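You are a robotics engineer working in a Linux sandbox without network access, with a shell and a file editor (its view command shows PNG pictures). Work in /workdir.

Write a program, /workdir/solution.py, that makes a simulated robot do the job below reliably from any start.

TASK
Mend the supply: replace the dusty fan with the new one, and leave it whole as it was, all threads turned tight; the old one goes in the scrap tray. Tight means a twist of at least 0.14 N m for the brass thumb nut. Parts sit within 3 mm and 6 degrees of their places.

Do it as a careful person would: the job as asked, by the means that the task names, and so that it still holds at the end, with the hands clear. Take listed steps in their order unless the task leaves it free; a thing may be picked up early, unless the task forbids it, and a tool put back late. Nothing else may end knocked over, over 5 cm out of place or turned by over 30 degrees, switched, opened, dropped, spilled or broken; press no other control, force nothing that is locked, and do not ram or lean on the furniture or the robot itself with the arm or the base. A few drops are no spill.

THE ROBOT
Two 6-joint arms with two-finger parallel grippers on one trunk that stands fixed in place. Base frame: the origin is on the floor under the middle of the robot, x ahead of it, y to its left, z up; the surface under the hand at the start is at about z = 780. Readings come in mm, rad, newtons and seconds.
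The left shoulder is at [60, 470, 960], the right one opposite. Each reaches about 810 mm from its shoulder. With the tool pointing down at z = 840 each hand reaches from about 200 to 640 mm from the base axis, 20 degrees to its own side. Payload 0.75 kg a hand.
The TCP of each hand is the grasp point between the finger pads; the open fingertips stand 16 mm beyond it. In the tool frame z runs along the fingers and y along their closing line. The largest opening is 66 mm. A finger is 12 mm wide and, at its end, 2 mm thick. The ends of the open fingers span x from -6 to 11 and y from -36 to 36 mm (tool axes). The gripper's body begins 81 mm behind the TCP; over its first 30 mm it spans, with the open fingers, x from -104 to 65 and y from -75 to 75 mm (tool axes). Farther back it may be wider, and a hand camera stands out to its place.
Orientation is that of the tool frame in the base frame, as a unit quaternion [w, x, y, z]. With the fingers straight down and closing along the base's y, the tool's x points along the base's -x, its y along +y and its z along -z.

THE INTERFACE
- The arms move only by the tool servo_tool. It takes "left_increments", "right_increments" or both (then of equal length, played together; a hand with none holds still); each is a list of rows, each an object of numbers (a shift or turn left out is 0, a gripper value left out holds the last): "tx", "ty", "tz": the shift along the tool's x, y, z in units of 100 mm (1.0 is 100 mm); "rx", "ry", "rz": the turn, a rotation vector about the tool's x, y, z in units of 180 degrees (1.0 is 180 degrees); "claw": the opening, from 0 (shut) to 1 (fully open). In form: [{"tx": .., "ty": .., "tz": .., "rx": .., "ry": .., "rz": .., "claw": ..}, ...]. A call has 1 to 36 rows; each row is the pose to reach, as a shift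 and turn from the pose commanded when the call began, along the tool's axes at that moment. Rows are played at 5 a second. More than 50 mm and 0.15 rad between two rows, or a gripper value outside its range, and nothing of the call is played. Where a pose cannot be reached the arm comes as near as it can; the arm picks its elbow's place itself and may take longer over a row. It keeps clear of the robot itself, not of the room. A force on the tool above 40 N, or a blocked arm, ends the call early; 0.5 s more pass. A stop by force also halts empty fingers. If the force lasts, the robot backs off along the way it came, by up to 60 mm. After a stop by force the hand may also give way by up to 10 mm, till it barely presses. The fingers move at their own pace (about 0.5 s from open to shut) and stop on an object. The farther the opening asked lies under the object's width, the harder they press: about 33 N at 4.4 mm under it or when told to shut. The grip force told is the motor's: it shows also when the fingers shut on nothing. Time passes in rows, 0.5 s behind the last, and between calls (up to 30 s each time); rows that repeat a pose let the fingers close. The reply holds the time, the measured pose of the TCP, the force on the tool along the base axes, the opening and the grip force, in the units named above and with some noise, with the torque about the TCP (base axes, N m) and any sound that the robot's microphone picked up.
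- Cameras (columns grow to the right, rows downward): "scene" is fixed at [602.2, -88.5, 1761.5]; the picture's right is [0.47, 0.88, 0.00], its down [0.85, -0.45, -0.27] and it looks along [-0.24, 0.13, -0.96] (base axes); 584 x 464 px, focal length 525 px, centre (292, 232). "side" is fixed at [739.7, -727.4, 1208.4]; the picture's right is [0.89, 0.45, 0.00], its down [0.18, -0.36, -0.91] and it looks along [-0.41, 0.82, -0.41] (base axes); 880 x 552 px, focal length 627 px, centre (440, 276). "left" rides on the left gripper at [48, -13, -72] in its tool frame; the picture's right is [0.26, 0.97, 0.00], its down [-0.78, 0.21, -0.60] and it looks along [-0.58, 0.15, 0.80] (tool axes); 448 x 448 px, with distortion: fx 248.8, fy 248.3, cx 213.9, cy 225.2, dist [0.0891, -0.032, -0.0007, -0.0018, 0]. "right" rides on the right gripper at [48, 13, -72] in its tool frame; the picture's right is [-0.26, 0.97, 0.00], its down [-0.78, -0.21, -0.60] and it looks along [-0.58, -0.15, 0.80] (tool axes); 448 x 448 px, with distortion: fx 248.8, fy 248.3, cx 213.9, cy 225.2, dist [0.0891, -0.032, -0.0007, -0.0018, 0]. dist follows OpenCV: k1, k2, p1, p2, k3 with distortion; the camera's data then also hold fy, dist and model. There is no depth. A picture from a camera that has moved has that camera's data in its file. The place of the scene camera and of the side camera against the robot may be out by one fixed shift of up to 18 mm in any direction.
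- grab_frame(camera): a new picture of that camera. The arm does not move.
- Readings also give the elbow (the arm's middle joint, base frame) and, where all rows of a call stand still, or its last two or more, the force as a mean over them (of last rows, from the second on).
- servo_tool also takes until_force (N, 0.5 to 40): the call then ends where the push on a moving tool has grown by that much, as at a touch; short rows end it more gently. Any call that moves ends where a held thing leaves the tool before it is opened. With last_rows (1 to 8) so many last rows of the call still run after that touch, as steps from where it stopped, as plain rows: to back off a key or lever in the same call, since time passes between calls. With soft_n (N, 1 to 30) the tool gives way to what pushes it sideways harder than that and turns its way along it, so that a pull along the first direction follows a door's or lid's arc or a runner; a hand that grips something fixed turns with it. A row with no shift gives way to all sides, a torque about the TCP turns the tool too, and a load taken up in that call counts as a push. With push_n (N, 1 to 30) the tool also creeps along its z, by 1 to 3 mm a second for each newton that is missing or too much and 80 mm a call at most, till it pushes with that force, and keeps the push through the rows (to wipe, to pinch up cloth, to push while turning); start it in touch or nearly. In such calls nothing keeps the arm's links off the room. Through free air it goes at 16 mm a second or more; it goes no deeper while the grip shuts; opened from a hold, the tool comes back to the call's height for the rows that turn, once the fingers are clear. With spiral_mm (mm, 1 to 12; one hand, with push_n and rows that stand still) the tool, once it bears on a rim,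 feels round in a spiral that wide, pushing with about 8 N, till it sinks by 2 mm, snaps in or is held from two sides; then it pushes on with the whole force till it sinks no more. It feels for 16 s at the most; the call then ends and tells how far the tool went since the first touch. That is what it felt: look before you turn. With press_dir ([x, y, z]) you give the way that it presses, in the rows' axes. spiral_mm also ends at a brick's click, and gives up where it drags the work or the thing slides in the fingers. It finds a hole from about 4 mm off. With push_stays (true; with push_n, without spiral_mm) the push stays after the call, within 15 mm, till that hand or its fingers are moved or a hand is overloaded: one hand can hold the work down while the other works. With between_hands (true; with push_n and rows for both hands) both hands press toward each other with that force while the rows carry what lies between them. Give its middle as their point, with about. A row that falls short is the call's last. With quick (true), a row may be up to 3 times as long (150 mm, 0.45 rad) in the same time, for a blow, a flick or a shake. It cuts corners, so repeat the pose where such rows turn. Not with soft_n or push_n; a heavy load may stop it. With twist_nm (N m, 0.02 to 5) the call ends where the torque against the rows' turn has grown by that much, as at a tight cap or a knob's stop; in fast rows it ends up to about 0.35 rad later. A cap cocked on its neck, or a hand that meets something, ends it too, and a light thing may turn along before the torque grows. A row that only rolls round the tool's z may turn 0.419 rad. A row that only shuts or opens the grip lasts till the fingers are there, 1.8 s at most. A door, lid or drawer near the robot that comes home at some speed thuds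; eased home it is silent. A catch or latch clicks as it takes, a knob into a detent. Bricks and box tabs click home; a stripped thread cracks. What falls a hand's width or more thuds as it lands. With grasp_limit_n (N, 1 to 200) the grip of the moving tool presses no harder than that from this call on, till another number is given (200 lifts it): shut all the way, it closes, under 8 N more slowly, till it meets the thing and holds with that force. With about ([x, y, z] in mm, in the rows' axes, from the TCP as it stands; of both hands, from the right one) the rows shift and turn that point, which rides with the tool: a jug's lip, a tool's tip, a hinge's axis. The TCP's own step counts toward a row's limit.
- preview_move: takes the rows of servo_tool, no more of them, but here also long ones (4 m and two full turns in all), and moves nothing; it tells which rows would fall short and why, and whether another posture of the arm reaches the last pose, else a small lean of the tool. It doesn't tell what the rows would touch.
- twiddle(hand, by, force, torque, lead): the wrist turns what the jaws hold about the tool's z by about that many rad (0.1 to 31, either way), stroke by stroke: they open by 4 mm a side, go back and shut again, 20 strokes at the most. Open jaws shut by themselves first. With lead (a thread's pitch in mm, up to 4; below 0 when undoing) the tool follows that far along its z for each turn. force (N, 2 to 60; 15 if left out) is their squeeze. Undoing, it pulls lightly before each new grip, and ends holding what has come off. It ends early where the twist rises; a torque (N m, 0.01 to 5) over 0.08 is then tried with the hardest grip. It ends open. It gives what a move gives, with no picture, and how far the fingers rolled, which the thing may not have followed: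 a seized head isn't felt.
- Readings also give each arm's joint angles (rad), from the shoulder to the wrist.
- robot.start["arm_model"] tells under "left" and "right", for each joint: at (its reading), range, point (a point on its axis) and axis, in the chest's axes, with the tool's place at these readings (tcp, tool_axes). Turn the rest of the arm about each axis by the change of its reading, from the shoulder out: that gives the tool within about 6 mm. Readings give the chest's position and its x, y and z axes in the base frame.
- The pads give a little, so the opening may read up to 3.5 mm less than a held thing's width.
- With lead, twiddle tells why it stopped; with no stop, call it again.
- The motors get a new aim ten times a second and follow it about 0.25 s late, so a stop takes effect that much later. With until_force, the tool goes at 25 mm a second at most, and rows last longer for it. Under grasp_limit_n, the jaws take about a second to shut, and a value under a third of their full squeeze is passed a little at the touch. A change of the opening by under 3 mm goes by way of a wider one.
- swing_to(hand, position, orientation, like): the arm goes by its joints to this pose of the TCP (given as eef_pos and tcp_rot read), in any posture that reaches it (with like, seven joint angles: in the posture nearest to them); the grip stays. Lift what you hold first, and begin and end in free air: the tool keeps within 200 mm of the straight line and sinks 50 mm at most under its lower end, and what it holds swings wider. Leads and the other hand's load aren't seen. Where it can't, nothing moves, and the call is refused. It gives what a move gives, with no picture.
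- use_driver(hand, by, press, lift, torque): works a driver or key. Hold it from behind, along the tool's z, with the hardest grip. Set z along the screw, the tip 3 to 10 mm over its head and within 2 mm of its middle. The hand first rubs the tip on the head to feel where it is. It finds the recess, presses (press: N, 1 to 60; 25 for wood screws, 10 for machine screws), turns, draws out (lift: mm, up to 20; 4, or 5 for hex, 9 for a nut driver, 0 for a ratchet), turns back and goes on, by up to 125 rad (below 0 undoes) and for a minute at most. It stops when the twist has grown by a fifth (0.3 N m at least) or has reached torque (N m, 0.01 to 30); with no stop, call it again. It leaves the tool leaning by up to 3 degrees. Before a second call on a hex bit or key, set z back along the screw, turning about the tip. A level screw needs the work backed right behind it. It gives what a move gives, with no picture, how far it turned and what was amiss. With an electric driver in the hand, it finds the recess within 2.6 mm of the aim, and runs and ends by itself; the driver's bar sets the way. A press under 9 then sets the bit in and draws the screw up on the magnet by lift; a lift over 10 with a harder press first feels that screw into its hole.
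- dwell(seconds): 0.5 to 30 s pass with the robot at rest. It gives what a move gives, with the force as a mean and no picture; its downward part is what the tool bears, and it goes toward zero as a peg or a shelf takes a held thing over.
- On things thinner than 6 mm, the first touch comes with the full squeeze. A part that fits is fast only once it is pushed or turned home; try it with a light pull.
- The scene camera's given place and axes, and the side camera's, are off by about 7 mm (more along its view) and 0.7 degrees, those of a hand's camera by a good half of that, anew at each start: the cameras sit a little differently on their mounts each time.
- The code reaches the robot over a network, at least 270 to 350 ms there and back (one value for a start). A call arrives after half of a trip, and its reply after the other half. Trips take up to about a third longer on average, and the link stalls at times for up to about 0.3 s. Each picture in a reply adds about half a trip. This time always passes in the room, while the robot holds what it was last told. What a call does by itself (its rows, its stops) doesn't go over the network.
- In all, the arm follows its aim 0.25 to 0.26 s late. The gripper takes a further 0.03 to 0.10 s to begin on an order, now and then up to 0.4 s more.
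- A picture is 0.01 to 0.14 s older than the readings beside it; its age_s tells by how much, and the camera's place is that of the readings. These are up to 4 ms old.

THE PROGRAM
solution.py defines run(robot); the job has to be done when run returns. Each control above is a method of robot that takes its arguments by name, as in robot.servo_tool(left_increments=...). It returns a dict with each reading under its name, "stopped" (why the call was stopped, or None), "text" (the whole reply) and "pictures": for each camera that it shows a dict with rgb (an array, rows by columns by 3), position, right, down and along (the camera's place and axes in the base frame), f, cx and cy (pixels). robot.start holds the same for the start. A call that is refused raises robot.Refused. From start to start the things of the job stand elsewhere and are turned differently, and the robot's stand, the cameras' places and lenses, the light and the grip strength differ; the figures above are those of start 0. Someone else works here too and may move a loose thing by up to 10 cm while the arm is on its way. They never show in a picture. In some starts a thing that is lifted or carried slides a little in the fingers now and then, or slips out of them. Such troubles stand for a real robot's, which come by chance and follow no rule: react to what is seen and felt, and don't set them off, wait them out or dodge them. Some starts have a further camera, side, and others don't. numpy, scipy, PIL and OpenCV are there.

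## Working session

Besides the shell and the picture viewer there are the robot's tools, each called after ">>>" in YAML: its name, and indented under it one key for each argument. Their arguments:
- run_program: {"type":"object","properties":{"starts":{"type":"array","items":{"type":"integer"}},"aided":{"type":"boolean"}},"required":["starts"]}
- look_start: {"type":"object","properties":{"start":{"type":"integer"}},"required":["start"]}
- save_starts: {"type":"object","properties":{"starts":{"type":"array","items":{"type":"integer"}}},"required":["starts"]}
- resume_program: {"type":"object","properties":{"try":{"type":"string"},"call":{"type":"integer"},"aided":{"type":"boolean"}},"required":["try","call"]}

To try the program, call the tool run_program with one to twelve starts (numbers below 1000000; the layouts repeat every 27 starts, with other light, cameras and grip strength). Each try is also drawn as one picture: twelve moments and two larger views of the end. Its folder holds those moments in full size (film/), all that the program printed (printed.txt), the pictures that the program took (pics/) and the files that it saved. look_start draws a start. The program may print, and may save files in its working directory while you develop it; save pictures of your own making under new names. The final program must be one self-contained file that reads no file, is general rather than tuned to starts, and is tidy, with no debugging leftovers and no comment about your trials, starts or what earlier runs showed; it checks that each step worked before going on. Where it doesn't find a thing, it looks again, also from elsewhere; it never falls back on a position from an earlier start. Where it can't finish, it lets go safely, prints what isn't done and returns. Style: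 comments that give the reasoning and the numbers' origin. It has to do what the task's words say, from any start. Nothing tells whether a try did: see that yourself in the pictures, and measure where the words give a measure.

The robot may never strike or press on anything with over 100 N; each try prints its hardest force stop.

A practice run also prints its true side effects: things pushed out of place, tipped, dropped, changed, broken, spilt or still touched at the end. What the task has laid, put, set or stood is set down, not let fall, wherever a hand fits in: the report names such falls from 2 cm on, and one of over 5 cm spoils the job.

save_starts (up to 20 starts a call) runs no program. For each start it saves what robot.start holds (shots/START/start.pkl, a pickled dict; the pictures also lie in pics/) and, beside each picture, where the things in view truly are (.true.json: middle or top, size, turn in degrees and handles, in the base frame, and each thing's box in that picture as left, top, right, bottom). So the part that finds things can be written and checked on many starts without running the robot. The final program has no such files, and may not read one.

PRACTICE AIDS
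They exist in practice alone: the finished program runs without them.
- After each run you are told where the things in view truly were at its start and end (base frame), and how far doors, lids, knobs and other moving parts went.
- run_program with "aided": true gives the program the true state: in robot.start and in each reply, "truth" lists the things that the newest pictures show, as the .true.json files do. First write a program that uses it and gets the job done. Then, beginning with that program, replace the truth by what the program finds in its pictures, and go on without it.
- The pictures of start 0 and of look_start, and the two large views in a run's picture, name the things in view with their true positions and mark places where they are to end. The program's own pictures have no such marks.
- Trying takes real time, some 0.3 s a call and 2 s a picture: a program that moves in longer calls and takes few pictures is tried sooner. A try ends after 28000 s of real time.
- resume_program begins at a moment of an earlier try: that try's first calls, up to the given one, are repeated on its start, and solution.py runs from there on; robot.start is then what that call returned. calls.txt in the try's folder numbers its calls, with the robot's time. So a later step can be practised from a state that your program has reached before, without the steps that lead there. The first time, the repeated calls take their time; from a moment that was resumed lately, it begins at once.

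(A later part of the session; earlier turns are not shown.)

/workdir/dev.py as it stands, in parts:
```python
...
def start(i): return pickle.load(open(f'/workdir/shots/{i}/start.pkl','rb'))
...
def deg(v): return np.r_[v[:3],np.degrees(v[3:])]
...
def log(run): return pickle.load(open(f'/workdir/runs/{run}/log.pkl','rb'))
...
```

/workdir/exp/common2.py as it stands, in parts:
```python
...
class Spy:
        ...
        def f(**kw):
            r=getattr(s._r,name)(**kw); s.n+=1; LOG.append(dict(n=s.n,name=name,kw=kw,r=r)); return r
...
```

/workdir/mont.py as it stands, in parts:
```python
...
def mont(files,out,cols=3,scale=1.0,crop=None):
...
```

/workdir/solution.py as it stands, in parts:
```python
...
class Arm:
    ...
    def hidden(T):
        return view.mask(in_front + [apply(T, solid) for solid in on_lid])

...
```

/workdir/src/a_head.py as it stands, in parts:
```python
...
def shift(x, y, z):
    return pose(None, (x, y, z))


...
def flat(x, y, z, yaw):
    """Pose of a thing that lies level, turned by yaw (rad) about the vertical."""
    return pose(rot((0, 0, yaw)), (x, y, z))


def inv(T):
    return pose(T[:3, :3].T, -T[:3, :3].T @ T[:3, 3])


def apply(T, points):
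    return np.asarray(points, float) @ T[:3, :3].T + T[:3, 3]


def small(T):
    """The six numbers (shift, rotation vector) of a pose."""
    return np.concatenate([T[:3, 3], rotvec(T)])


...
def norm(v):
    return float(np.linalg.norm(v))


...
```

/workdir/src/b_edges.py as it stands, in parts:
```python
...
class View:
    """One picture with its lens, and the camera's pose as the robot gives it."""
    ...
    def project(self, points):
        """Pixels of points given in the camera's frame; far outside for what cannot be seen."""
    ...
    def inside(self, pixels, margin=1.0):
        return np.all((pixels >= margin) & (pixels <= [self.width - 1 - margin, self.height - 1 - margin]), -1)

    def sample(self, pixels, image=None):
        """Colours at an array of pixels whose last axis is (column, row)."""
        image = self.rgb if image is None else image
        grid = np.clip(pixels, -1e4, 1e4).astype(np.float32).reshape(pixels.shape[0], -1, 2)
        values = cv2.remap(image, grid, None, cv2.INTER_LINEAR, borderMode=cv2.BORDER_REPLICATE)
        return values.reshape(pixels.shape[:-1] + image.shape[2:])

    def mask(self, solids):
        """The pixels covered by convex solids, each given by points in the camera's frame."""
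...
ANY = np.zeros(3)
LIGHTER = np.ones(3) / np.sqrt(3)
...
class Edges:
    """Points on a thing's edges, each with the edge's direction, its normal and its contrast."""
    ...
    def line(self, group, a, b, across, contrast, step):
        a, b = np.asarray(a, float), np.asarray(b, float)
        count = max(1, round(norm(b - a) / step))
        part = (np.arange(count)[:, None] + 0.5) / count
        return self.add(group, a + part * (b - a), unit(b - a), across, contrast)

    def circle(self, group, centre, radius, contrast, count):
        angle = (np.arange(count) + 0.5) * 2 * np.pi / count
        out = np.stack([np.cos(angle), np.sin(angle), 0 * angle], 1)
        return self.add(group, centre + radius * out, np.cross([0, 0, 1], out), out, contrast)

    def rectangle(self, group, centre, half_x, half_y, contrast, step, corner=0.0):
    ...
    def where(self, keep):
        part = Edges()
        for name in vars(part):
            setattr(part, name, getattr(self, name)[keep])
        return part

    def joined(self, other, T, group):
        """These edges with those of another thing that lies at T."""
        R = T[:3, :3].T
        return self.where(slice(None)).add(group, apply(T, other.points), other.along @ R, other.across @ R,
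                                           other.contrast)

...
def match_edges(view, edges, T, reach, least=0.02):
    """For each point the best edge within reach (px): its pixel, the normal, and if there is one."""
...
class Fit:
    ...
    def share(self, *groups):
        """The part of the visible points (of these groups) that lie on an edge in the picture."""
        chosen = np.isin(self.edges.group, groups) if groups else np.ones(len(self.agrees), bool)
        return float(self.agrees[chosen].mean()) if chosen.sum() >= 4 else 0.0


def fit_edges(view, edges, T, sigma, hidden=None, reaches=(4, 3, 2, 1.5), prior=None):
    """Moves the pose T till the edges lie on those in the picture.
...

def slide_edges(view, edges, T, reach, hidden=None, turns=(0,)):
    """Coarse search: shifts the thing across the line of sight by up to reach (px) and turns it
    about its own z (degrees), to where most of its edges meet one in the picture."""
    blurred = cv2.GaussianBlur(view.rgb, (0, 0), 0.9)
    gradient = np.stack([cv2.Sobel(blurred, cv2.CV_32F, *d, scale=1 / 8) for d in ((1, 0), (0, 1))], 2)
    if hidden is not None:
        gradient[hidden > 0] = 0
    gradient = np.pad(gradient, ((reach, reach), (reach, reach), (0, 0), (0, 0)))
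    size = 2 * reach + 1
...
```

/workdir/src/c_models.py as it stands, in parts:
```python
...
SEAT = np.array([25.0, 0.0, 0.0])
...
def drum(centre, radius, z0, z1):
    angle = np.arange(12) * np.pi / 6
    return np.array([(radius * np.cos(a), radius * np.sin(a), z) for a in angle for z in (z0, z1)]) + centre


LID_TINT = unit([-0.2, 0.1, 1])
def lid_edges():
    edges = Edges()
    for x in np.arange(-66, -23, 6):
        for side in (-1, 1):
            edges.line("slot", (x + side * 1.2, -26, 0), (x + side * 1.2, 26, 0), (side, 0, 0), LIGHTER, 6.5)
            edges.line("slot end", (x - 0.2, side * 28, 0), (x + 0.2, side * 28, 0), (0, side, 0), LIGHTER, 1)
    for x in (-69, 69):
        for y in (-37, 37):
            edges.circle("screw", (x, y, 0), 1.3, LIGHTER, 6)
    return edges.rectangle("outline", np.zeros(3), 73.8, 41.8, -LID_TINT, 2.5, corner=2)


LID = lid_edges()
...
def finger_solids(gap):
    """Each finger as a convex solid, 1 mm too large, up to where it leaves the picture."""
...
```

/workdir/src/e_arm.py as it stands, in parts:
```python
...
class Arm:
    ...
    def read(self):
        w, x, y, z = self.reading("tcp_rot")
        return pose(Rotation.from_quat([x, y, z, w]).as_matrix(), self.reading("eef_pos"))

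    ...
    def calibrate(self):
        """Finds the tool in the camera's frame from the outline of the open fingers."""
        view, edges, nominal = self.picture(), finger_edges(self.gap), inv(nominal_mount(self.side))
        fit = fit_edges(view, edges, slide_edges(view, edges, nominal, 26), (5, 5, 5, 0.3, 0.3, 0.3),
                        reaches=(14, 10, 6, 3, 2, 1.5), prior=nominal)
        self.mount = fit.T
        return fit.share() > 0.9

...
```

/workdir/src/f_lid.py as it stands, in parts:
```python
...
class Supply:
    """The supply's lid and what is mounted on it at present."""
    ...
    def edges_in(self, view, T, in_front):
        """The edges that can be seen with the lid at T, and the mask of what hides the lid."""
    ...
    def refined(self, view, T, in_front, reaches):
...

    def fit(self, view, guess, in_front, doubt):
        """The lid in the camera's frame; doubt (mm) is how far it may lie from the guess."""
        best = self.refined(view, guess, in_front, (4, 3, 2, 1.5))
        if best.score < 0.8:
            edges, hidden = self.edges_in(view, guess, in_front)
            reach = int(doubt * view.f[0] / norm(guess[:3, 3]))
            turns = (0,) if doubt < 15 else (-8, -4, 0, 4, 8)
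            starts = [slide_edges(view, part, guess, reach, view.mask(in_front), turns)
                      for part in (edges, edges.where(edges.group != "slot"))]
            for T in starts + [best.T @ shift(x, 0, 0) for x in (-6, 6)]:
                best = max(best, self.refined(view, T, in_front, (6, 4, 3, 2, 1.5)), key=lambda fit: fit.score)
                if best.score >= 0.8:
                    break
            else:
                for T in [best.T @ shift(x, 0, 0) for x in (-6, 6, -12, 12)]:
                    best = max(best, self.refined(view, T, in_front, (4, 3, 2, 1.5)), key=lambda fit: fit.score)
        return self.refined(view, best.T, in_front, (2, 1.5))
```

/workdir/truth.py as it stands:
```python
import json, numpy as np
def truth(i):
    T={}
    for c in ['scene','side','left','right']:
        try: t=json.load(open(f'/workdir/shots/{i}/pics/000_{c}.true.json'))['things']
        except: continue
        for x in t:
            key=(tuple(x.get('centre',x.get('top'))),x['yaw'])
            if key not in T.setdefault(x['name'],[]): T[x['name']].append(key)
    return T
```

View /workdir/v/w_010_start8.png

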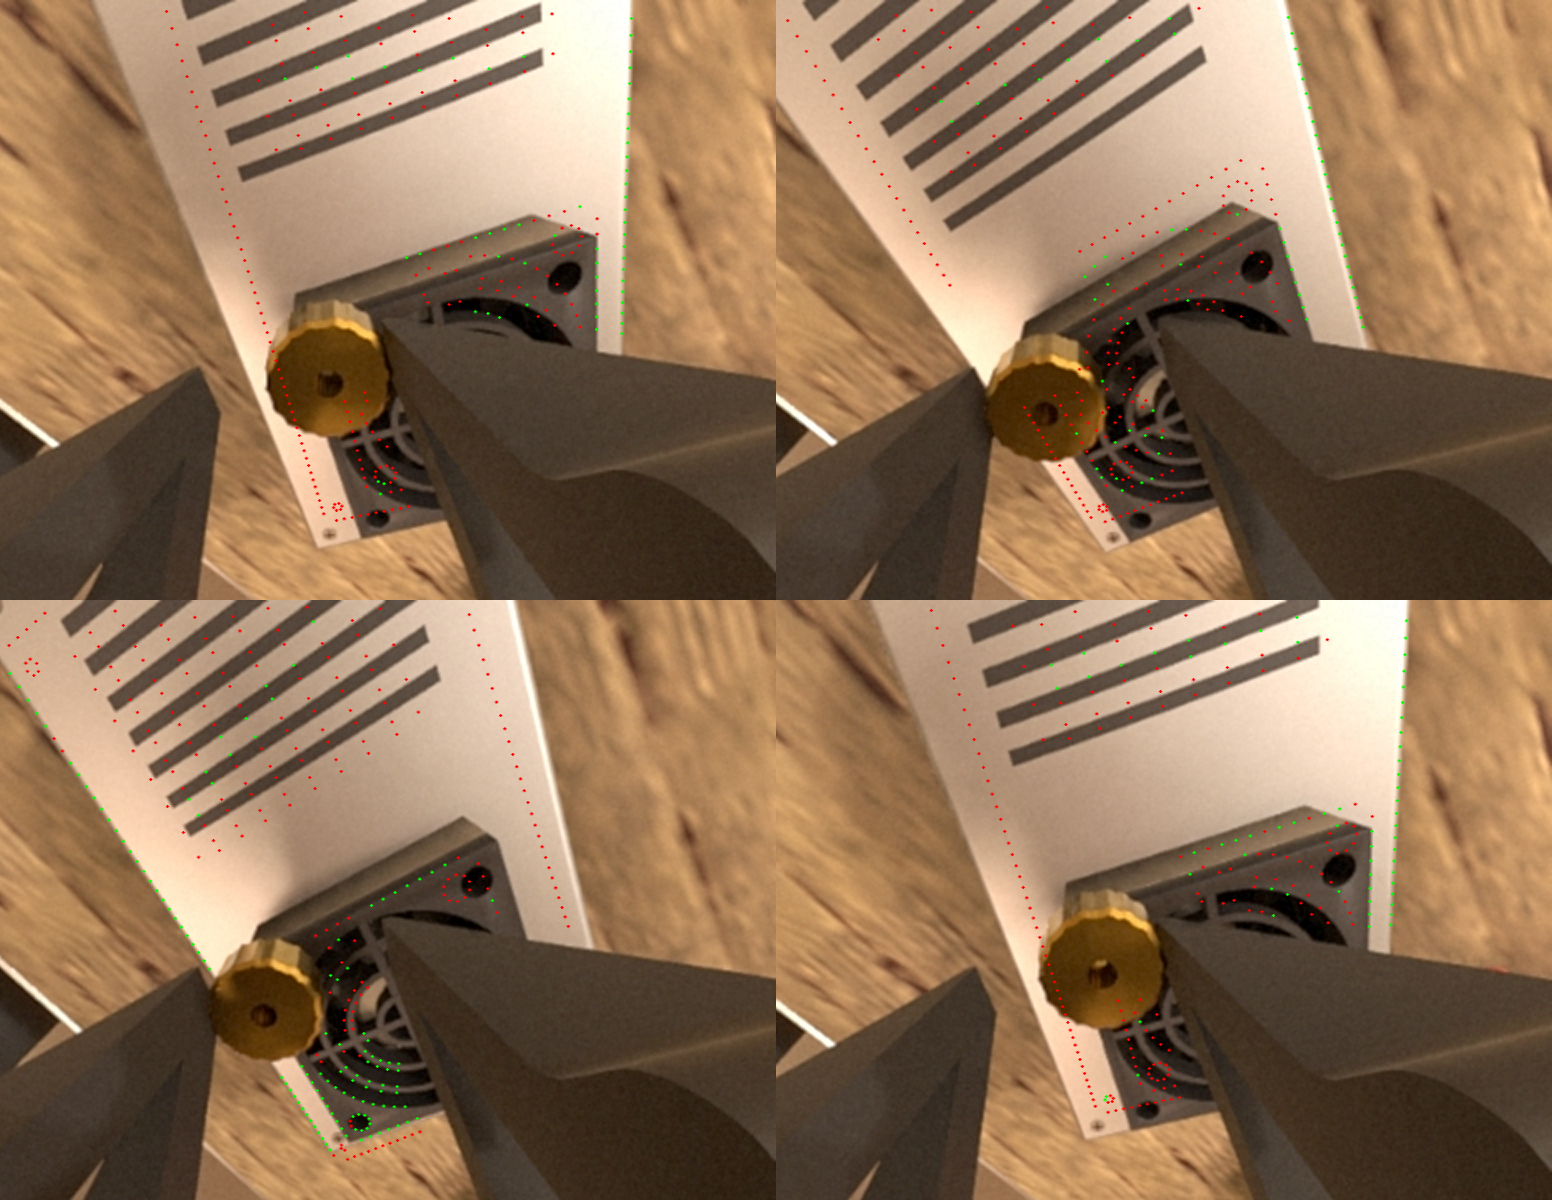

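View /workdir/v/w_010_start6.png

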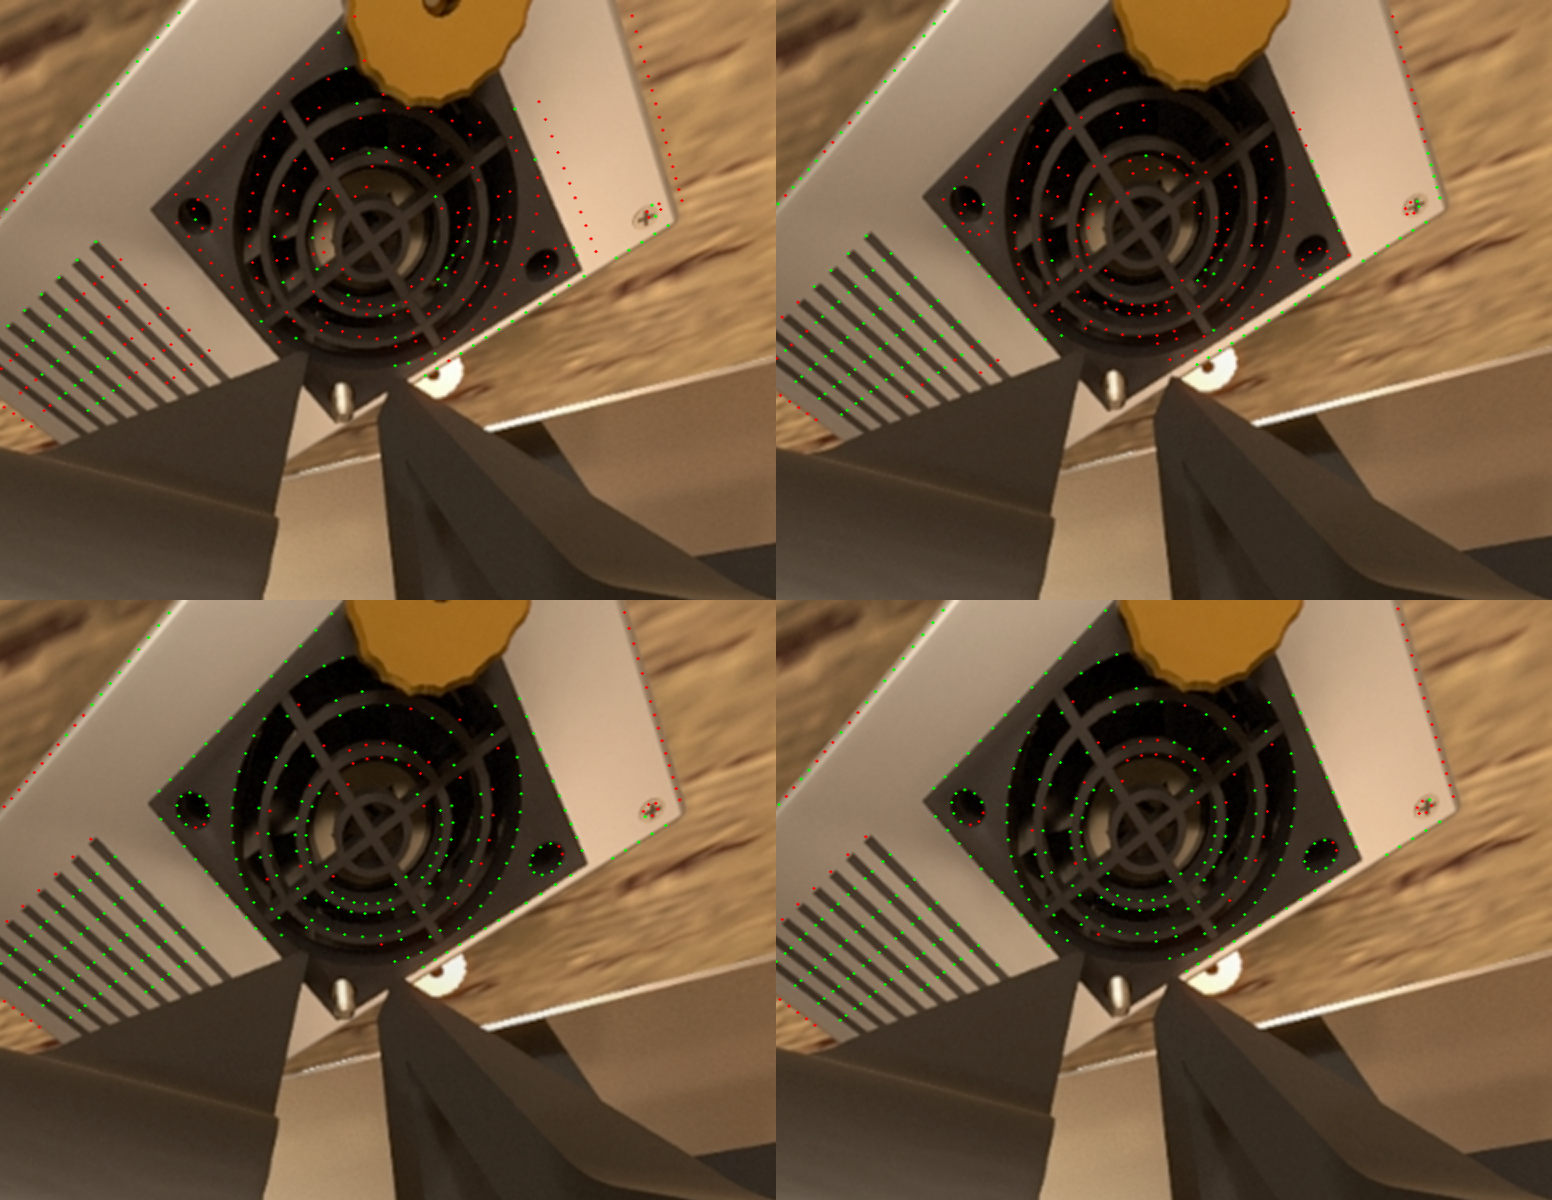

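```bash
cd /workdir && python3 - <<'EOF'
p='/workdir/src/b_edges.py'; s=open(p).read()
i=s.index('def slide_edges')
s=s[:i]+'''class Chart:
    """A picture redrawn on a plane, for a coarse search: there a thing keeps its shape as it moves."""

    def __init__(self, view, plane, half, hidden=None):
        self.plane, self.eye = plane, inv(plane)[:3, 3]
        self.step = 1.4 * norm(self.eye) / view.f[0]        # mm for a cell, a little over a pixel
        self.middle = int(half / self.step)
        x, y = np.meshgrid(*[np.arange(-self.middle, self.middle + 1) * self.step] * 2)
        pixels = view.project(apply(plane, np.stack([x, y, 0 * x], -1)))
        self.rgb = view.sample(pixels, cv2.GaussianBlur(view.rgb, (0, 0), 0.7))
        self.seen = view.inside(pixels)
        if hidden is not None:
            self.seen &= view.sample(pixels, hidden.astype(np.float32)) < 0.01
        self.slopes = [cv2.Sobel(self.rgb, cv2.CV_32F, *d, scale=1 / 8) for d in ((1, 0), (0, 1))]
        self.votes = {}

    def cells(self, points):
        """Where points in the plane's frame appear in the chart (column, row)."""
        seen_at = self.eye + (points - self.eye) * (self.eye[2] / (self.eye[2] - points[..., 2:]))
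        return seen_at[..., :2] / self.step + self.middle

    def votes_for(self, direction, contrast):
        """From 0 to 1 for each cell: is there an edge with this normal (in 16ths of a turn) near by?"""
        key = (direction, *contrast)
        if key not in self.votes:
            c, s = np.float32([np.cos(direction * np.pi / 8), np.sin(direction * np.pi / 8)])
            across = c * self.slopes[0] + s * self.slopes[1]
            along = np.linalg.norm(s * self.slopes[0] - c * self.slopes[1], axis=2)
            strength = across @ contrast.astype(np.float32) if contrast.any() else np.linalg.norm(across, axis=2)
            votes = np.clip((strength - along) / (np.abs(strength) + 0.025), 0, 1) * self.seen
            self.votes[key] = (votes + cv2.dilate(votes, np.ones((3, 3)))) / 2
        return self.votes[key]

    def search(self, edges, poses, reach, count=1):
        """Slides the thing from each pose by up to reach (mm) in the plane; the best places first."""
        reach, found = int(reach / self.step), []
        for T in poses:
            local = inv(self.plane) @ T
            points = apply(local, edges.points)
            cells = self.cells(points)
            along, across = (self.cells(points + 0.1 * d @ local[:3, :3].T) - cells
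                             for d in (edges.along, edges.across))
            normals = along[:, ::-1] * [1, -1]
            normals *= np.sign(np.sum(normals * across, 1))[:, None]
            directions = np.round(np.arctan2(normals[:, 1], normals[:, 0]) * 8 / np.pi).astype(int) % 16
            total = np.zeros((2 * reach + 1,) * 2, np.float32)
            for (u, v), direction, contrast in zip(cells.round().astype(int), directions, edges.contrast):
                if reach <= min(u, v) and max(u, v) <= 2 * self.middle - reach:
                    total += self.votes_for(direction, contrast)[v - reach:v + reach + 1, u - reach:u + reach + 1]
            scale = self.step * (1 - points[:, 2].mean() / self.eye[2])
            for _ in range(count):
                v, u = np.unravel_index(total.argmax(), total.shape)
                found.append((total[v, u], self.plane @ shift((u - reach) * scale, (v - reach) * scale, 0) @ local))
                cv2.circle(total, (int(u), int(v)), 4, 0, -1)
        found.sort(key=lambda pair: -pair[0])
        distinct = []
        for _, T in found:
            if all(norm(T[:3, 3] - other[:3, 3]) > 4 * self.step for other in distinct):
                distinct.append(T)
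        return distinct[:count]
'''
open(p,'w').write(s)

p='/workdir/src/f_lid.py'; s=open(p).read()
i=s.index('    def fit(self')
s=s[:i]+'''    def fit(self, view, guess, in_front, doubt):
        """The lid in the camera's frame; doubt (mm) is how far it may lie from the guess."""
        best = self.refined(view, guess, in_front, (4, 3, 2, 1.5))
        for T in self.other_guesses(view, guess, in_front, doubt) if best.score < 0.8 else ():
            best = max(best, self.refined(view, T, in_front, (6, 4, 3, 2, 1.5)), key=lambda fit: fit.score)
            if best.score >= 0.8:
                break
        return self.refined(view, best.T, in_front, (2, 1.5))

    def other_guesses(self, view, guess, in_front, doubt):
        edges = self.edges_in(view, guess, in_front)[0]
        if doubt > 40:
            edges = LID.joined(self.top, shift(SEAT[0], 0, 0), "top")
        turns = np.radians(np.arange(-1, 1.1, 0.25 if doubt > 15 else 0.5) * (12 if doubt > 15 else 5))
        rises = np.arange(-1, 1.1, 0.25) * min(doubt, 20)
        poses = [guess @ shift(*SEAT) @ flat(0, 0, rise, turn) @ shift(*-SEAT) for turn in turns for rise in rises]
        lists = []
        for part, height in ((edges.group != "top", 0), (edges.group == "top", self.height)):
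            if part.sum() > 30:
                chart = Chart(view, guess @ shift(0, 0, height), 100 + doubt, view.mask(in_front))
                lists.append(chart.search(edges.where(part), poses, doubt, 4))
        return [T for rank in zip(*lists) for T in rank]
'''
s=s.replace('''        if doubt > 40:
            edges = LID.joined(self.top, shift(SEAT[0], 0, 0), "top")
''','')
open(p,'w').write(s)
p='/workdir/src/e_arm.py'; s=open(p).read()
s=s.replace('''        fit = fit_edges(view, edges, slide_edges(view, edges, nominal, 26), (5, 5, 5, 0.3, 0.3, 0.3),
                        reaches=(14, 10, 6, 3, 2, 1.5), prior=nominal)''','''        rough = Chart(view, shift(*nominal[:3, 3]), 100).search(edges, [nominal], 9)[0]
        fit = fit_edges(view, edges, rough, (5, 5, 5, 0.3, 0.3, 0.3), reaches=(14, 10, 6, 3, 2, 1.5), prior=nominal)''')
open(p,'w').write(s)
EOF
python3 t17.py 010_start8 009_start2 010_start2 & python3 t17.py 010_start0 009_start10 010_start6 009_start0 009_start8; wait
```

```text
010_start8 102 score pct [0.81 0.84 0.88 0.9  0.97] count 179.0 dt 0.08 0.62 d old [ 0.44 10.37 21.5 ] d guess [ 0.44  4.37 16.15]
  low []
  differs [(8, 0.96, 5.1), (10, 0.96, 5.0), (12, 0.95, 10.6), (14, 0.93, 11.3), (16, 0.95, 10.6), (18, 0.94, 11.7), (30, 0.96, 8.2), (39, 0.97, 1.5), (191, 0.87, 16.0), (193, 0.85, 6.1), (195, 0.85, 6.0), (197, 0.86, 6.1), (199, 0.86, 6.1), (201, 0.85, 6.1), (203, 0.86, 6.1), (205, 0.95, 4.6), (211, 0.92, 16.8), (213, 0.89, 21.5), (215, 0.87, 14.2), (217, 0.88, 10.5)]
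009_start2 146 score pct [0.79 0.83 0.87 0.89 0.97] count 132.0 dt 0.05 0.59 d old [0.29 0.77 1.96] d guess [0.36 1.5  6.26]
  low []
  differs [(168, 0.92, 2.0), (170, 0.88, 1.7)]
010_start2 100 score pct [0.81 0.83 0.87 0.88 0.9 ] count 319.0 dt 0.1 0.62 d old [0.58 0.66 0.69] d guess [0.32 2.48 6.16]
  low []
  differs []
010_start0 115 score pct [0.84 0.9  0.93 0.94 0.98] count 188.0 dt 0.07 0.53 d old [ 0.49  1.13 16.07] d guess [ 0.31  4.84 14.4 ]
  low []
  differs [(237, 0.91, 4.4), (239, 0.85, 15.1), (241, 0.85, 16.1), (243, 0.86, 14.4), (245, 0.84, 14.3), (247, 0.85, 14.5), (249, 0.84, 14.5)]
009_start10 2 score pct [0.96 0.96 0.96 0.97 0.97] count 413.0 dt 0.29 0.55 d old [0.27 0.39 0.42] d guess [3.71 5.02 5.34]
  low []
  differs []
010_start6 94 score pct [0.78 0.81 0.85 0.88 0.91] count 235.0 dt 0.12 0.66 d old [0.83 1.13 2.32] d guess [ 0.35  4.25 13.23]
  low []
  differs [(130, 0.91, 2.3)]
009_start0 193 score pct [0.73 0.8  0.9  0.96 0.98] count 107.0 dt 0.07 0.65 d old [0.44 1.28 5.92] d guess [ 0.3   0.85 11.32]
  low []
  differs [(112, 0.91, 1.6), (170, 0.79, 2.4), (174, 0.82, 1.9), (178, 0.82, 1.7), (183, 0.78, 1.9), (227, 0.8, 1.6), (231, 0.78, 1.7), (235, 0.88, 5.9), (237, 0.85, 5.1), (239, 0.85, 2.1)]
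009_start8 2 score pct [0.95 0.95 0.95 0.96 0.97] count 381.0 dt 0.46 0.58 d old [0.33 0.36 0.37] d guess [ 9.92 14.97 16.23]
  low []
  differs []
```

```bash
cd /workdir && cat > t18.py <<'EOF'
from dev import *
import sys
for run in sys.argv[1:]:
    L=log(run); D=[]
    for l in [l for l in L if l['name']=='grab_frame' and 'T' in l][:70]:
        v=View(list(l['r']['pictures'].values())[0]); sup=Supply(np.eye(4))
        held=[drum((0,0,0),11,0,22)] if l['gap']<25 else []
        front=[apply(l['mount'],x) for x in finger_solids(l['gap'])+held]
        f=sup.fit(v,l['T'],front,20)
        E=f.edges; lid=fit_edges(v,E.where(E.group!='top'),f.T,(20,20,20,5,5,5),reaches=(2,1.5))
        top=fit_edges(v,E.where(E.group=='top'),lid.T@np.eye(4),(5,5,5,.01,.01,5),reaches=(3,2,1.5))
        c=shift(25,0,27); s=shift(5,-20,35)
        D.append(np.r_[l['n'],deg(small(inv(lid.T@c)@top.T@c))[[0,1,2,5]],deg(small(inv(lid.T@s)@f.T@s)),inv(f.T)[:3,3],top.count,np.sqrt(np.diag(lid.spread))[:3]])
    D=np.array(D); print(run); print(D[[0,1,3,8,20,30,45,60]].round(2))
EOF
python3 t18.py 010_start8 009_start2 010_start2 010_start0 010_start6 009_start0
```

```text
010_start8
[[  5.     0.08   0.31   0.06   0.37   0.09   0.36   0.32  -0.57   0.06   0.05  -4.77 -46.16 153.48 188.     0.09   0.06   0.15]
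 [  8.    -0.18   0.54   0.02   0.36  -0.05   0.68   0.15  -0.8   -0.09   0.06 -39.04  -8.23 128.41  78.     0.04   0.16   0.17]
 [ 12.    -0.29   0.59   0.21   0.46  -0.02   0.76   0.22  -0.86  -0.04   0.06 -37.41  -8.39 111.39  65.     0.04   0.16   0.14]
 [ 32.    -0.23   0.5   -0.1    0.14  -0.08   0.64  -0.05  -0.76  -0.09   0.07 -25.31   9.4  115.9  104.     0.05   0.21   0.23]
 [ 59.    -0.28   0.65   0.05   0.33   0.     0.8    0.08  -0.93  -0.     0.06 -39.91  -3.6  120.05  91.     0.04   0.17   0.15]
 [ 81.     0.07  -0.17  -0.16  -0.26   0.07  -0.18  -0.13   0.25   0.12  -0.   -15.65  23.69 122.43 141.     0.07   0.09   0.16]
 [111.     0.06  -0.24  -0.15  -0.29   0.1   -0.25  -0.16   0.34   0.14   0.01 -14.7   24.28 120.88 139.     0.07   0.09   0.16]
 [141.    -0.06  -0.31   0.15  -0.25   0.    -0.36  -0.09   0.44  -0.     0.02 -15.46  22.02 126.   153.     0.07   0.1    0.17]]
009_start2
[[  7.     0.34   0.49  -0.72   0.4    0.43   0.39   0.12  -0.62   0.41   0.07  31.27 -52.15 166.16 202.     0.11   0.06   0.19]
 [ 10.     0.09  -0.43  -0.31  -0.24  -0.06  -0.43  -0.17   0.56  -0.08  -0.02 -10.56  28.98 138.38 193.     0.08   0.08   0.18]
 [ 14.    -0.09  -0.17   0.36  -0.05  -0.03  -0.25   0.04   0.33  -0.09  -0.    -8.38  33.42 115.07 130.     0.07   0.06   0.12]
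 [ 25.    -0.11  -0.2    0.39  -0.21  -0.06  -0.27   0.06   0.35  -0.12  -0.03  -8.3   32.22 114.9  136.     0.07   0.07   0.12]
 [ 51.    -0.15  -0.08   0.53  -0.13  -0.03  -0.17   0.12   0.2   -0.08  -0.03  -8.36  32.81 118.17 135.     0.07   0.06   0.12]
 [ 74.     0.36  -0.3    0.12   0.09   0.38  -0.35   0.06   0.36   0.27  -0.09  28.1   28.53 124.58 192.     0.11   0.08   0.1 ]
 [104.     0.37  -0.53  -0.03   0.17   0.39  -0.55  -0.04   0.67   0.26  -0.12  29.03  35.5  123.52 183.     0.11   0.06   0.1 ]
 [147.     0.23  -0.88  -0.17   0.03   0.22  -0.14   0.4    0.57  -0.1   -0.09  35.98  74.55 123.9   83.     0.13   0.1    0.15]]
010_start2
[[  5.     0.35   0.46  -0.79   0.39   0.43   0.36   0.06  -0.57   0.43   0.06  29.81 -51.52 165.44 202.     0.11   0.06   0.17]
 [  8.     0.09  -0.51  -0.34  -0.22  -0.05  -0.52  -0.22   0.68  -0.07  -0.01 -10.15  29.75 138.48 191.     0.08   0.08   0.18]
 [ 12.    -0.16  -0.14   0.35  -0.18  -0.04  -0.24  -0.04   0.3   -0.09   0.01  -8.68  33.47 114.44 122.     0.07   0.06   0.12]
 [ 34.    -0.11  -0.12   0.54   0.     0.01  -0.23   0.13   0.29  -0.07  -0.02  -7.48  33.58 118.73 133.     0.07   0.06   0.13]
 [ 61.     0.39  -0.36   0.08   0.08   0.41  -0.41   0.03   0.44   0.3   -0.1   27.39  30.06 124.87 191.     0.1    0.07   0.1 ]
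 [ 81.     0.33  -0.25   0.18   0.06   0.34  -0.31   0.08   0.32   0.24  -0.08  25.    29.09 125.67 198.     0.11   0.08   0.1 ]
 [111.     0.33  -0.41   0.02   0.14   0.34  -0.46  -0.04   0.55   0.24  -0.09  29.17  32.1  124.39 180.     0.11   0.07   0.1 ]
 [141.     0.35  -0.38   0.07   0.14   0.36  -0.42   0.03   0.49   0.25  -0.08  24.51  32.69 124.93 189.     0.11   0.07   0.1 ]]
010_start0
[[  5.    -0.2   -0.1    0.29   0.25  -0.14  -0.02  -0.01   0.04  -0.15   0.01  -6.63 -45.51 161.5  185.     0.09   0.06   0.15]
 [  8.    -0.17  -0.16   0.13   0.06  -0.07  -0.16  -0.12   0.21  -0.1   -0.01 -37.73 -22.8  130.68 103.     0.04   0.13   0.27]
 [ 12.    -0.27  -0.32   0.19   0.42  -0.08  -0.25  -0.14   0.3   -0.13  -0.02 -41.68 -24.44 112.49  99.     0.03   0.11   0.2 ]
 [ 32.    -0.44  -0.36   0.42   0.34  -0.13  -0.27  -0.12   0.32  -0.19  -0.03 -41.47 -25.5  114.85  97.     0.03   0.11   0.21]
 [ 59.    -0.47  -0.32   0.51   0.27  -0.14  -0.23  -0.07   0.29  -0.2   -0.03 -40.51 -25.63 118.32  99.     0.03   0.11   0.21]
 [ 81.    -0.34   0.62   0.27   0.33  -0.1    0.79   0.21  -0.91  -0.19   0.08 -33.05   4.96 122.23  66.     0.04   0.24   0.24]
 [111.    -0.29   0.26   0.19   0.23  -0.13   0.33   0.09  -0.38  -0.24   0.08 -33.83   3.29 125.34  67.     0.04   0.22   0.22]
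 [141.    -0.07   0.5   -0.35   0.12  -0.04   0.61   0.07  -0.73  -0.08   0.05 -29.22   5.87 124.77  79.     0.05   0.25   0.26]]
010_start6
[[  5.     0.26   0.74  -0.83   0.26   0.31   0.58   0.33  -0.87   0.29   0.05  26.46 -50.16 170.32 202.     0.12   0.06   0.18]
 [  9.     0.09  -0.6    0.42   0.34   0.08  -0.81   0.01   1.03  -0.24   0.03  28.56  18.81 125.69 204.     0.13   0.13   0.11]
 [ 13.     0.08  -0.32   0.63   0.07   0.    -0.4    0.27   0.44  -0.18  -0.13  29.39  27.28 109.29 168.     0.13   0.08   0.1 ]
 [ 34.     0.1   -0.51   0.48   0.28   0.05  -0.65   0.08   0.81  -0.18  -0.07  30.49  25.36 115.35 196.     0.12   0.09   0.1 ]
 [ 62.    -0.66   0.56  -0.66  -0.16  -0.54   0.76   0.06  -0.89  -0.28   0.04  52.39  -3.49 126.24 175.     0.34   0.24   0.2 ]
 [ 82.    -0.51   0.71  -0.44  -0.01  -0.49   0.94   0.21  -1.1   -0.25   0.04  51.8   -5.58 123.86 172.     0.37   0.23   0.22]
 [112.    -0.59   0.47  -0.72  -0.3   -0.43   0.63  -0.    -0.75  -0.18  -0.01  56.78  -5.72 125.61 175.     0.32   0.25   0.22]
 [142.    -0.58   0.45  -0.47  -0.11  -0.47   0.6    0.11  -0.71  -0.31   0.05  54.65  -4.08 125.6  173.     0.3    0.23   0.2 ]]
009_start0
[[  7.    -0.19  -0.04   0.24   0.27  -0.14   0.02   0.02  -0.03  -0.15   0.01  -7.29 -44.76 161.75 188.     0.09   0.06   0.16]
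 [ 10.    -0.38  -0.16   0.49   0.3   -0.16  -0.1    0.02   0.14  -0.24  -0.01 -36.59 -23.1  125.73 104.     0.04   0.13   0.26]
 [ 14.    -0.6   -0.41   0.57   0.26  -0.16  -0.31  -0.14   0.39  -0.25  -0.03 -39.65 -26.36 111.51  94.     0.03   0.11   0.21]
 [ 25.    -0.43  -0.37   0.38   0.34  -0.14  -0.31  -0.16   0.38  -0.21  -0.03 -40.21 -24.82 113.26  97.     0.03   0.12   0.23]
 [ 52.    -0.22  -0.24   0.21   0.35  -0.09  -0.17  -0.06   0.2   -0.13  -0.02 -40.51 -23.55 113.37 103.     0.03   0.12   0.23]
 [ 73.    -0.28  -0.29   0.28   0.26  -0.1   -0.24  -0.1    0.28  -0.16  -0.02 -40.39 -25.38 115.84  96.     0.03   0.11   0.24]
 [104.    -0.47   0.64   0.58   0.47  -0.15   0.81   0.26  -0.92  -0.28   0.09 -33.49   4.99 119.21  65.     0.04   0.23   0.22]
 [134.    -0.45   0.01   0.47   0.31  -0.18   0.05   0.02  -0.07  -0.31   0.08 -33.54   3.1  116.93  60.     0.04   0.26   0.2 ]]
```

```bash
cd /workdir && cat > t19.py <<'EOF'
from dev import *
import sys
rows=[];prof={}
for run in sys.argv[1:]:
    L=log(run)
    for l in [l for l in L if l['name']=='grab_frame' and 'T' in l][:60:3]:
        v=View(list(l['r']['pictures'].values())[0]); sup=Supply(np.eye(4))
        held=[drum((0,0,0),11,0,22)] if l['gap']<25 else []
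        front=[apply(l['mount'],x) for x in finger_solids(l['gap'])+held]
        f=sup.fit(v,l['T'],front,20); E=f.edges
        g=fit_edges(v,E.where(E.group!='outline'),f.T,(20,20,20,5,5,5),reaches=(2,1.5))
        eye=inv(g.T)[:3,3]
        tg,n,found=match_edges(v,E,g.T,4)
        px=v.project(apply(g.T,E.points)); sc=np.sum((v.project(apply(g.T,E.points+0.1*E.across))-px)*n,1)/0.1
        r=np.sum((tg-px)*n,1)/sc
        ang=np.degrees(np.arctan2(np.sum((E.points-eye)*E.across,1),eye[2]))
        for k in np.flatnonzero(found): rows.append((E.group[k],r[k],ang[k],run))
        # colour profile
        for k in np.flatnonzero(E.group=='outline'):
            o=np.arange(-3,5.01,.25); c=v.sample(v.project(apply(g.T,E.points[k]+o[:,None]*E.across[k]))[None])[0]
            prof.setdefault(int(ang[k]//10),[]).append(c)
for grp in ('outline','slot','slot end','screw'):
    print(grp)
    for a in range(-30,60,10):
        r=np.array([x[1] for x in rows if x[0]==grp and a<=x[2]<a+10])
        if len(r)>20: print('  ',a,len(r),np.percentile(r,[10,25,50,75,90]))
ims=[]
for a in sorted(prof):
    P=np.array(prof[a]); P=P[np.linspace(0,len(P)-1,60).astype(int)]
    im=cv2.resize((255*P[:,:,::-1]).astype('u1'),(33*6,480),interpolation=cv2.INTER_NEAREST); cv2.putText(im,str(a*10),(3,14),0,.5,(0,255,0))
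    for mm in (0,1.2): cv2.line(im,(int((mm+3)*24+3),0),(int((mm+3)*24+3),480),(0,255,0))
    ims.append(im)
mont.mont(ims,'v/m.png',9,1)
EOF
python3 t19.py 010_start8 009_start2 010_start2 010_start0 010_start6 009_start0
```

```text
outline
   -10 299 [-0.12 -0.02  0.12  0.28  0.32]
   0 2187 [-0.15  0.33  0.44  0.52  0.59]
   10 2107 [-0.36 -0.23 -0.05  0.14  0.37]
   20 2582 [-0.51 -0.33 -0.24  0.08  0.39]
   30 1418 [-0.82 -0.61 -0.35 -0.09  0.05]
   40 246 [-1.11 -0.92 -0.7  -0.45 -0.05]
slot
   -30 1274 [-0.11 -0.07 -0.03  0.    0.04]
   -20 775 [-0.07 -0.02  0.02  0.05  0.07]
   -10 2096 [-0.01  0.01  0.02  0.04  0.06]
   0 2037 [-0.    0.03  0.05  0.07  0.09]
   10 819 [-0.08 -0.04  0.    0.05  0.07]
   20 1227 [-0.1  -0.06 -0.02  0.03  0.06]
   30 780 [-0.12 -0.08 -0.04 -0.    0.03]
slot end
   -10 269 [-0.06 -0.04 -0.01  0.01  0.03]
   0 197 [-0.03 -0.02  0.    0.02  0.05]
   10 229 [-0.04 -0.    0.03  0.06  0.08]
   20 356 [-0.06 -0.02  0.02  0.05  0.08]
screw
   -30 139 [-0.83 -0.74 -0.24  0.54  0.74]
   -20 57 [-0.58 -0.34  0.05  0.56  0.73]
   -10 117 [-0.32 -0.15  0.63  0.76  0.84]
   0 135 [-0.42 -0.33 -0.15  0.73  0.82]
   10 66 [-0.54 -0.31  0.03  0.33  0.59]
   20 115 [-0.15 -0.03  0.07  0.32  0.75]
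   30 151 [0.05 0.28 0.59 0.8  0.91]
   40 41 [-0.12 -0.    0.46  0.57  0.69]
```

View /workdir/v/m.png

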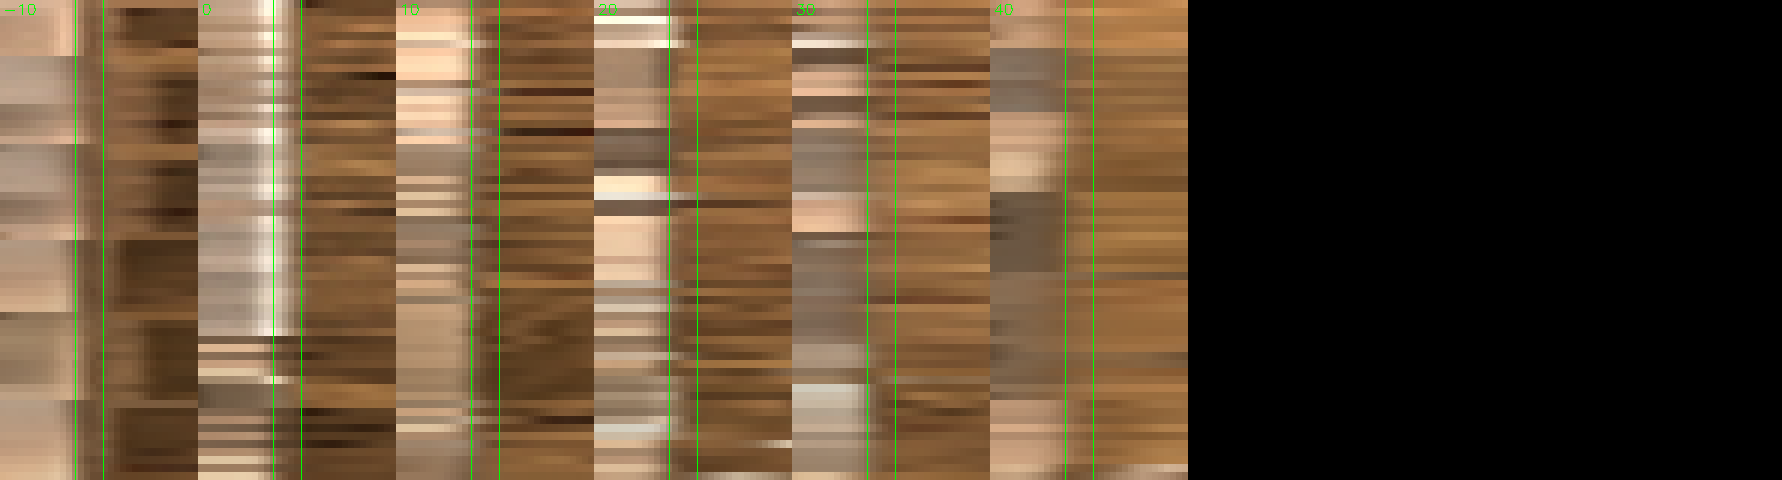

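```bash
cd /workdir && cat > t18.py <<'EOF'
from dev import *
import dev,sys
def mk(out,z,r,n=6,c=LIGHTER):
    edges = Edges()
    for x in np.arange(-66, -23, 6):
        for side in (-1, 1):
            edges.line("slot", (x + side * 1.2, -26, 0), (x + side * 1.2, 26, 0), (side, 0, 0), LIGHTER, 6.5)
            edges.line("slot end", (x - 0.2, side * 28, 0), (x + 0.2, side * 28, 0), (0, side, 0), LIGHTER, 1)
    for x in (-69, 69):
        for y in (-37, 37):
            edges.circle("screw", (x, y, 0), r, c, n)
    return edges.rectangle("outline", np.array([0,0,z]), 32+out, out, -LID_TINT, 2.5, corner=2)
data=[]
for run in sys.argv[1:]:
    L=log(run)
    for l in [l for l in L if l['name']=='grab_frame' and 'T' in l][:60:3]:
        v=View(list(l['r']['pictures'].values())[0]); sup=Supply(np.eye(4))
        held=[drum((0,0,0),11,0,22)] if l['gap']<25 else []
        front=[apply(l['mount'],x) for x in finger_solids(l['gap'])+held]
        f=sup.fit(v,l['T'],front,20); E=f.edges
        g=fit_edges(v,E.where((E.group!='outline')&(E.group!='screw')),f.T,(20,20,20,5,5,5),reaches=(2,1.5))
        data.append((v,g.T,sup.edges_in(v,g.T,front)[1]))
for par in [(41.8,0,1.3),(42.15,-1.1,1.3),(42.15,-1.1,2.05),(42.15,-1.1,2.05,12),(42.2,-1.3,2.05,12),(42.0,-0.8,2.05,12),(42.3,-1.6,2.05,12),(42.1,-1.3,2.05,12),(42.15,-1.1,2.05,12,ANY)]:
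    M=mk(*par); D=[]
    for v,T,h in data:
        f=fit_edges(v,M,T,(20,20,20,5,5,5),h,reaches=(2,1.5)); s=shift(25,0,35)
        D.append(np.r_[deg(small(inv(T@s)@f.T@s)),f.share('screw'),f.share('outline')])
    D=np.array(D); print(par[:4],'rms',np.sqrt((D**2).mean(0)),'mean',D.mean(0)[:3])
EOF
python3 t18.py 010_start8 009_start2 010_start2 010_start0 010_start6 009_start0
```

```text
(41.8, 0, 1.3) rms [0.27 0.54 0.27 0.71 0.23 0.12 0.42 0.91] mean [-0.03 -0.05  0.  ]
(42.15, -1.1, 1.3) rms [0.23 0.36 0.31 0.53 0.26 0.11 0.45 0.96] mean [-0.05 -0.04  0.17]
(42.15, -1.1, 2.05) rms [0.2  0.38 0.32 0.6  0.27 0.09 0.67 0.95] mean [-0.05 -0.16  0.15]
(42.15, -1.1, 2.05, 12) rms [0.2  0.38 0.33 0.6  0.26 0.08 0.69 0.95] mean [-0.06 -0.14  0.14]
(42.2, -1.3, 2.05, 12) rms [0.21 0.38 0.36 0.6  0.28 0.08 0.69 0.95] mean [-0.05 -0.15  0.19]
(42.0, -0.8, 2.05, 12) rms [0.2  0.42 0.36 0.65 0.26 0.08 0.65 0.94] mean [-0.05 -0.14  0.2 ]
(42.3, -1.6, 2.05, 12) rms [0.21 0.38 0.39 0.57 0.31 0.08 0.7  0.95] mean [-0.04 -0.14  0.21]
(42.1, -1.3, 2.05, 12) rms [0.23 0.42 0.49 0.69 0.33 0.08 0.67 0.94] mean [-0.01 -0.19  0.35]
(42.15, -1.1, 2.05, 12) rms [0.2  0.38 0.33 0.6  0.26 0.08 0.69 0.95] mean [-0.06 -0.14  0.14]
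```

```bash
cd /workdir && python3 - <<'EOF'
p='/workdir/src/c_models.py'; s=open(p).read()
s=s.replace('edges.circle("screw", (x, y, 0), 1.3, LIGHTER, 6)','edges.circle("screw", (x, y, 0), 2.05, LIGHTER, 8)')
s=s.replace('edges.rectangle("outline", np.zeros(3), 73.8, 41.8, -LID_TINT, 2.5, corner=2)','edges.rectangle("outline", np.array([0, 0, -1.1]), 74.15, 42.15, -LID_TINT, 2.5, corner=2)')
open(p,'w').write(s)
EOF
python3 -c "
from dev import *
ims=[]
for i in range(27):
    v=View(start(i)['pictures']['scene']); 
    Y,X=np.meshgrid(np.arange(500,-500,-2.5),np.arange(800,180,-2.5))
    q=v.project(apply(inv(v.given),np.stack([X,Y,0*X+780],-1))); im=(255*v.sample(q)[:,:,::-1]*v.inside(q)[...,None]).astype('u1').copy()
    for x in (300,700): cv2.line(im,(0,int((800-x)/2.5)),(400,int((800-x)/2.5)),(0,255,0))
    for y in (-350,350): cv2.line(im,(int((500-y)/2.5),0),(int((500-y)/2.5),300),(0,255,0))
    for y in (-470,470): cv2.circle(im,(int((500-y)/2.5),int(740/2.5)),int(595/2.5),(255,255,0))
    cv2.putText(im,str(i),(3,14),0,.5,(0,255,0)); ims.append(im)
mont.mont(ims,'v/m.png',5,1)"
```

```text
(no output)
```

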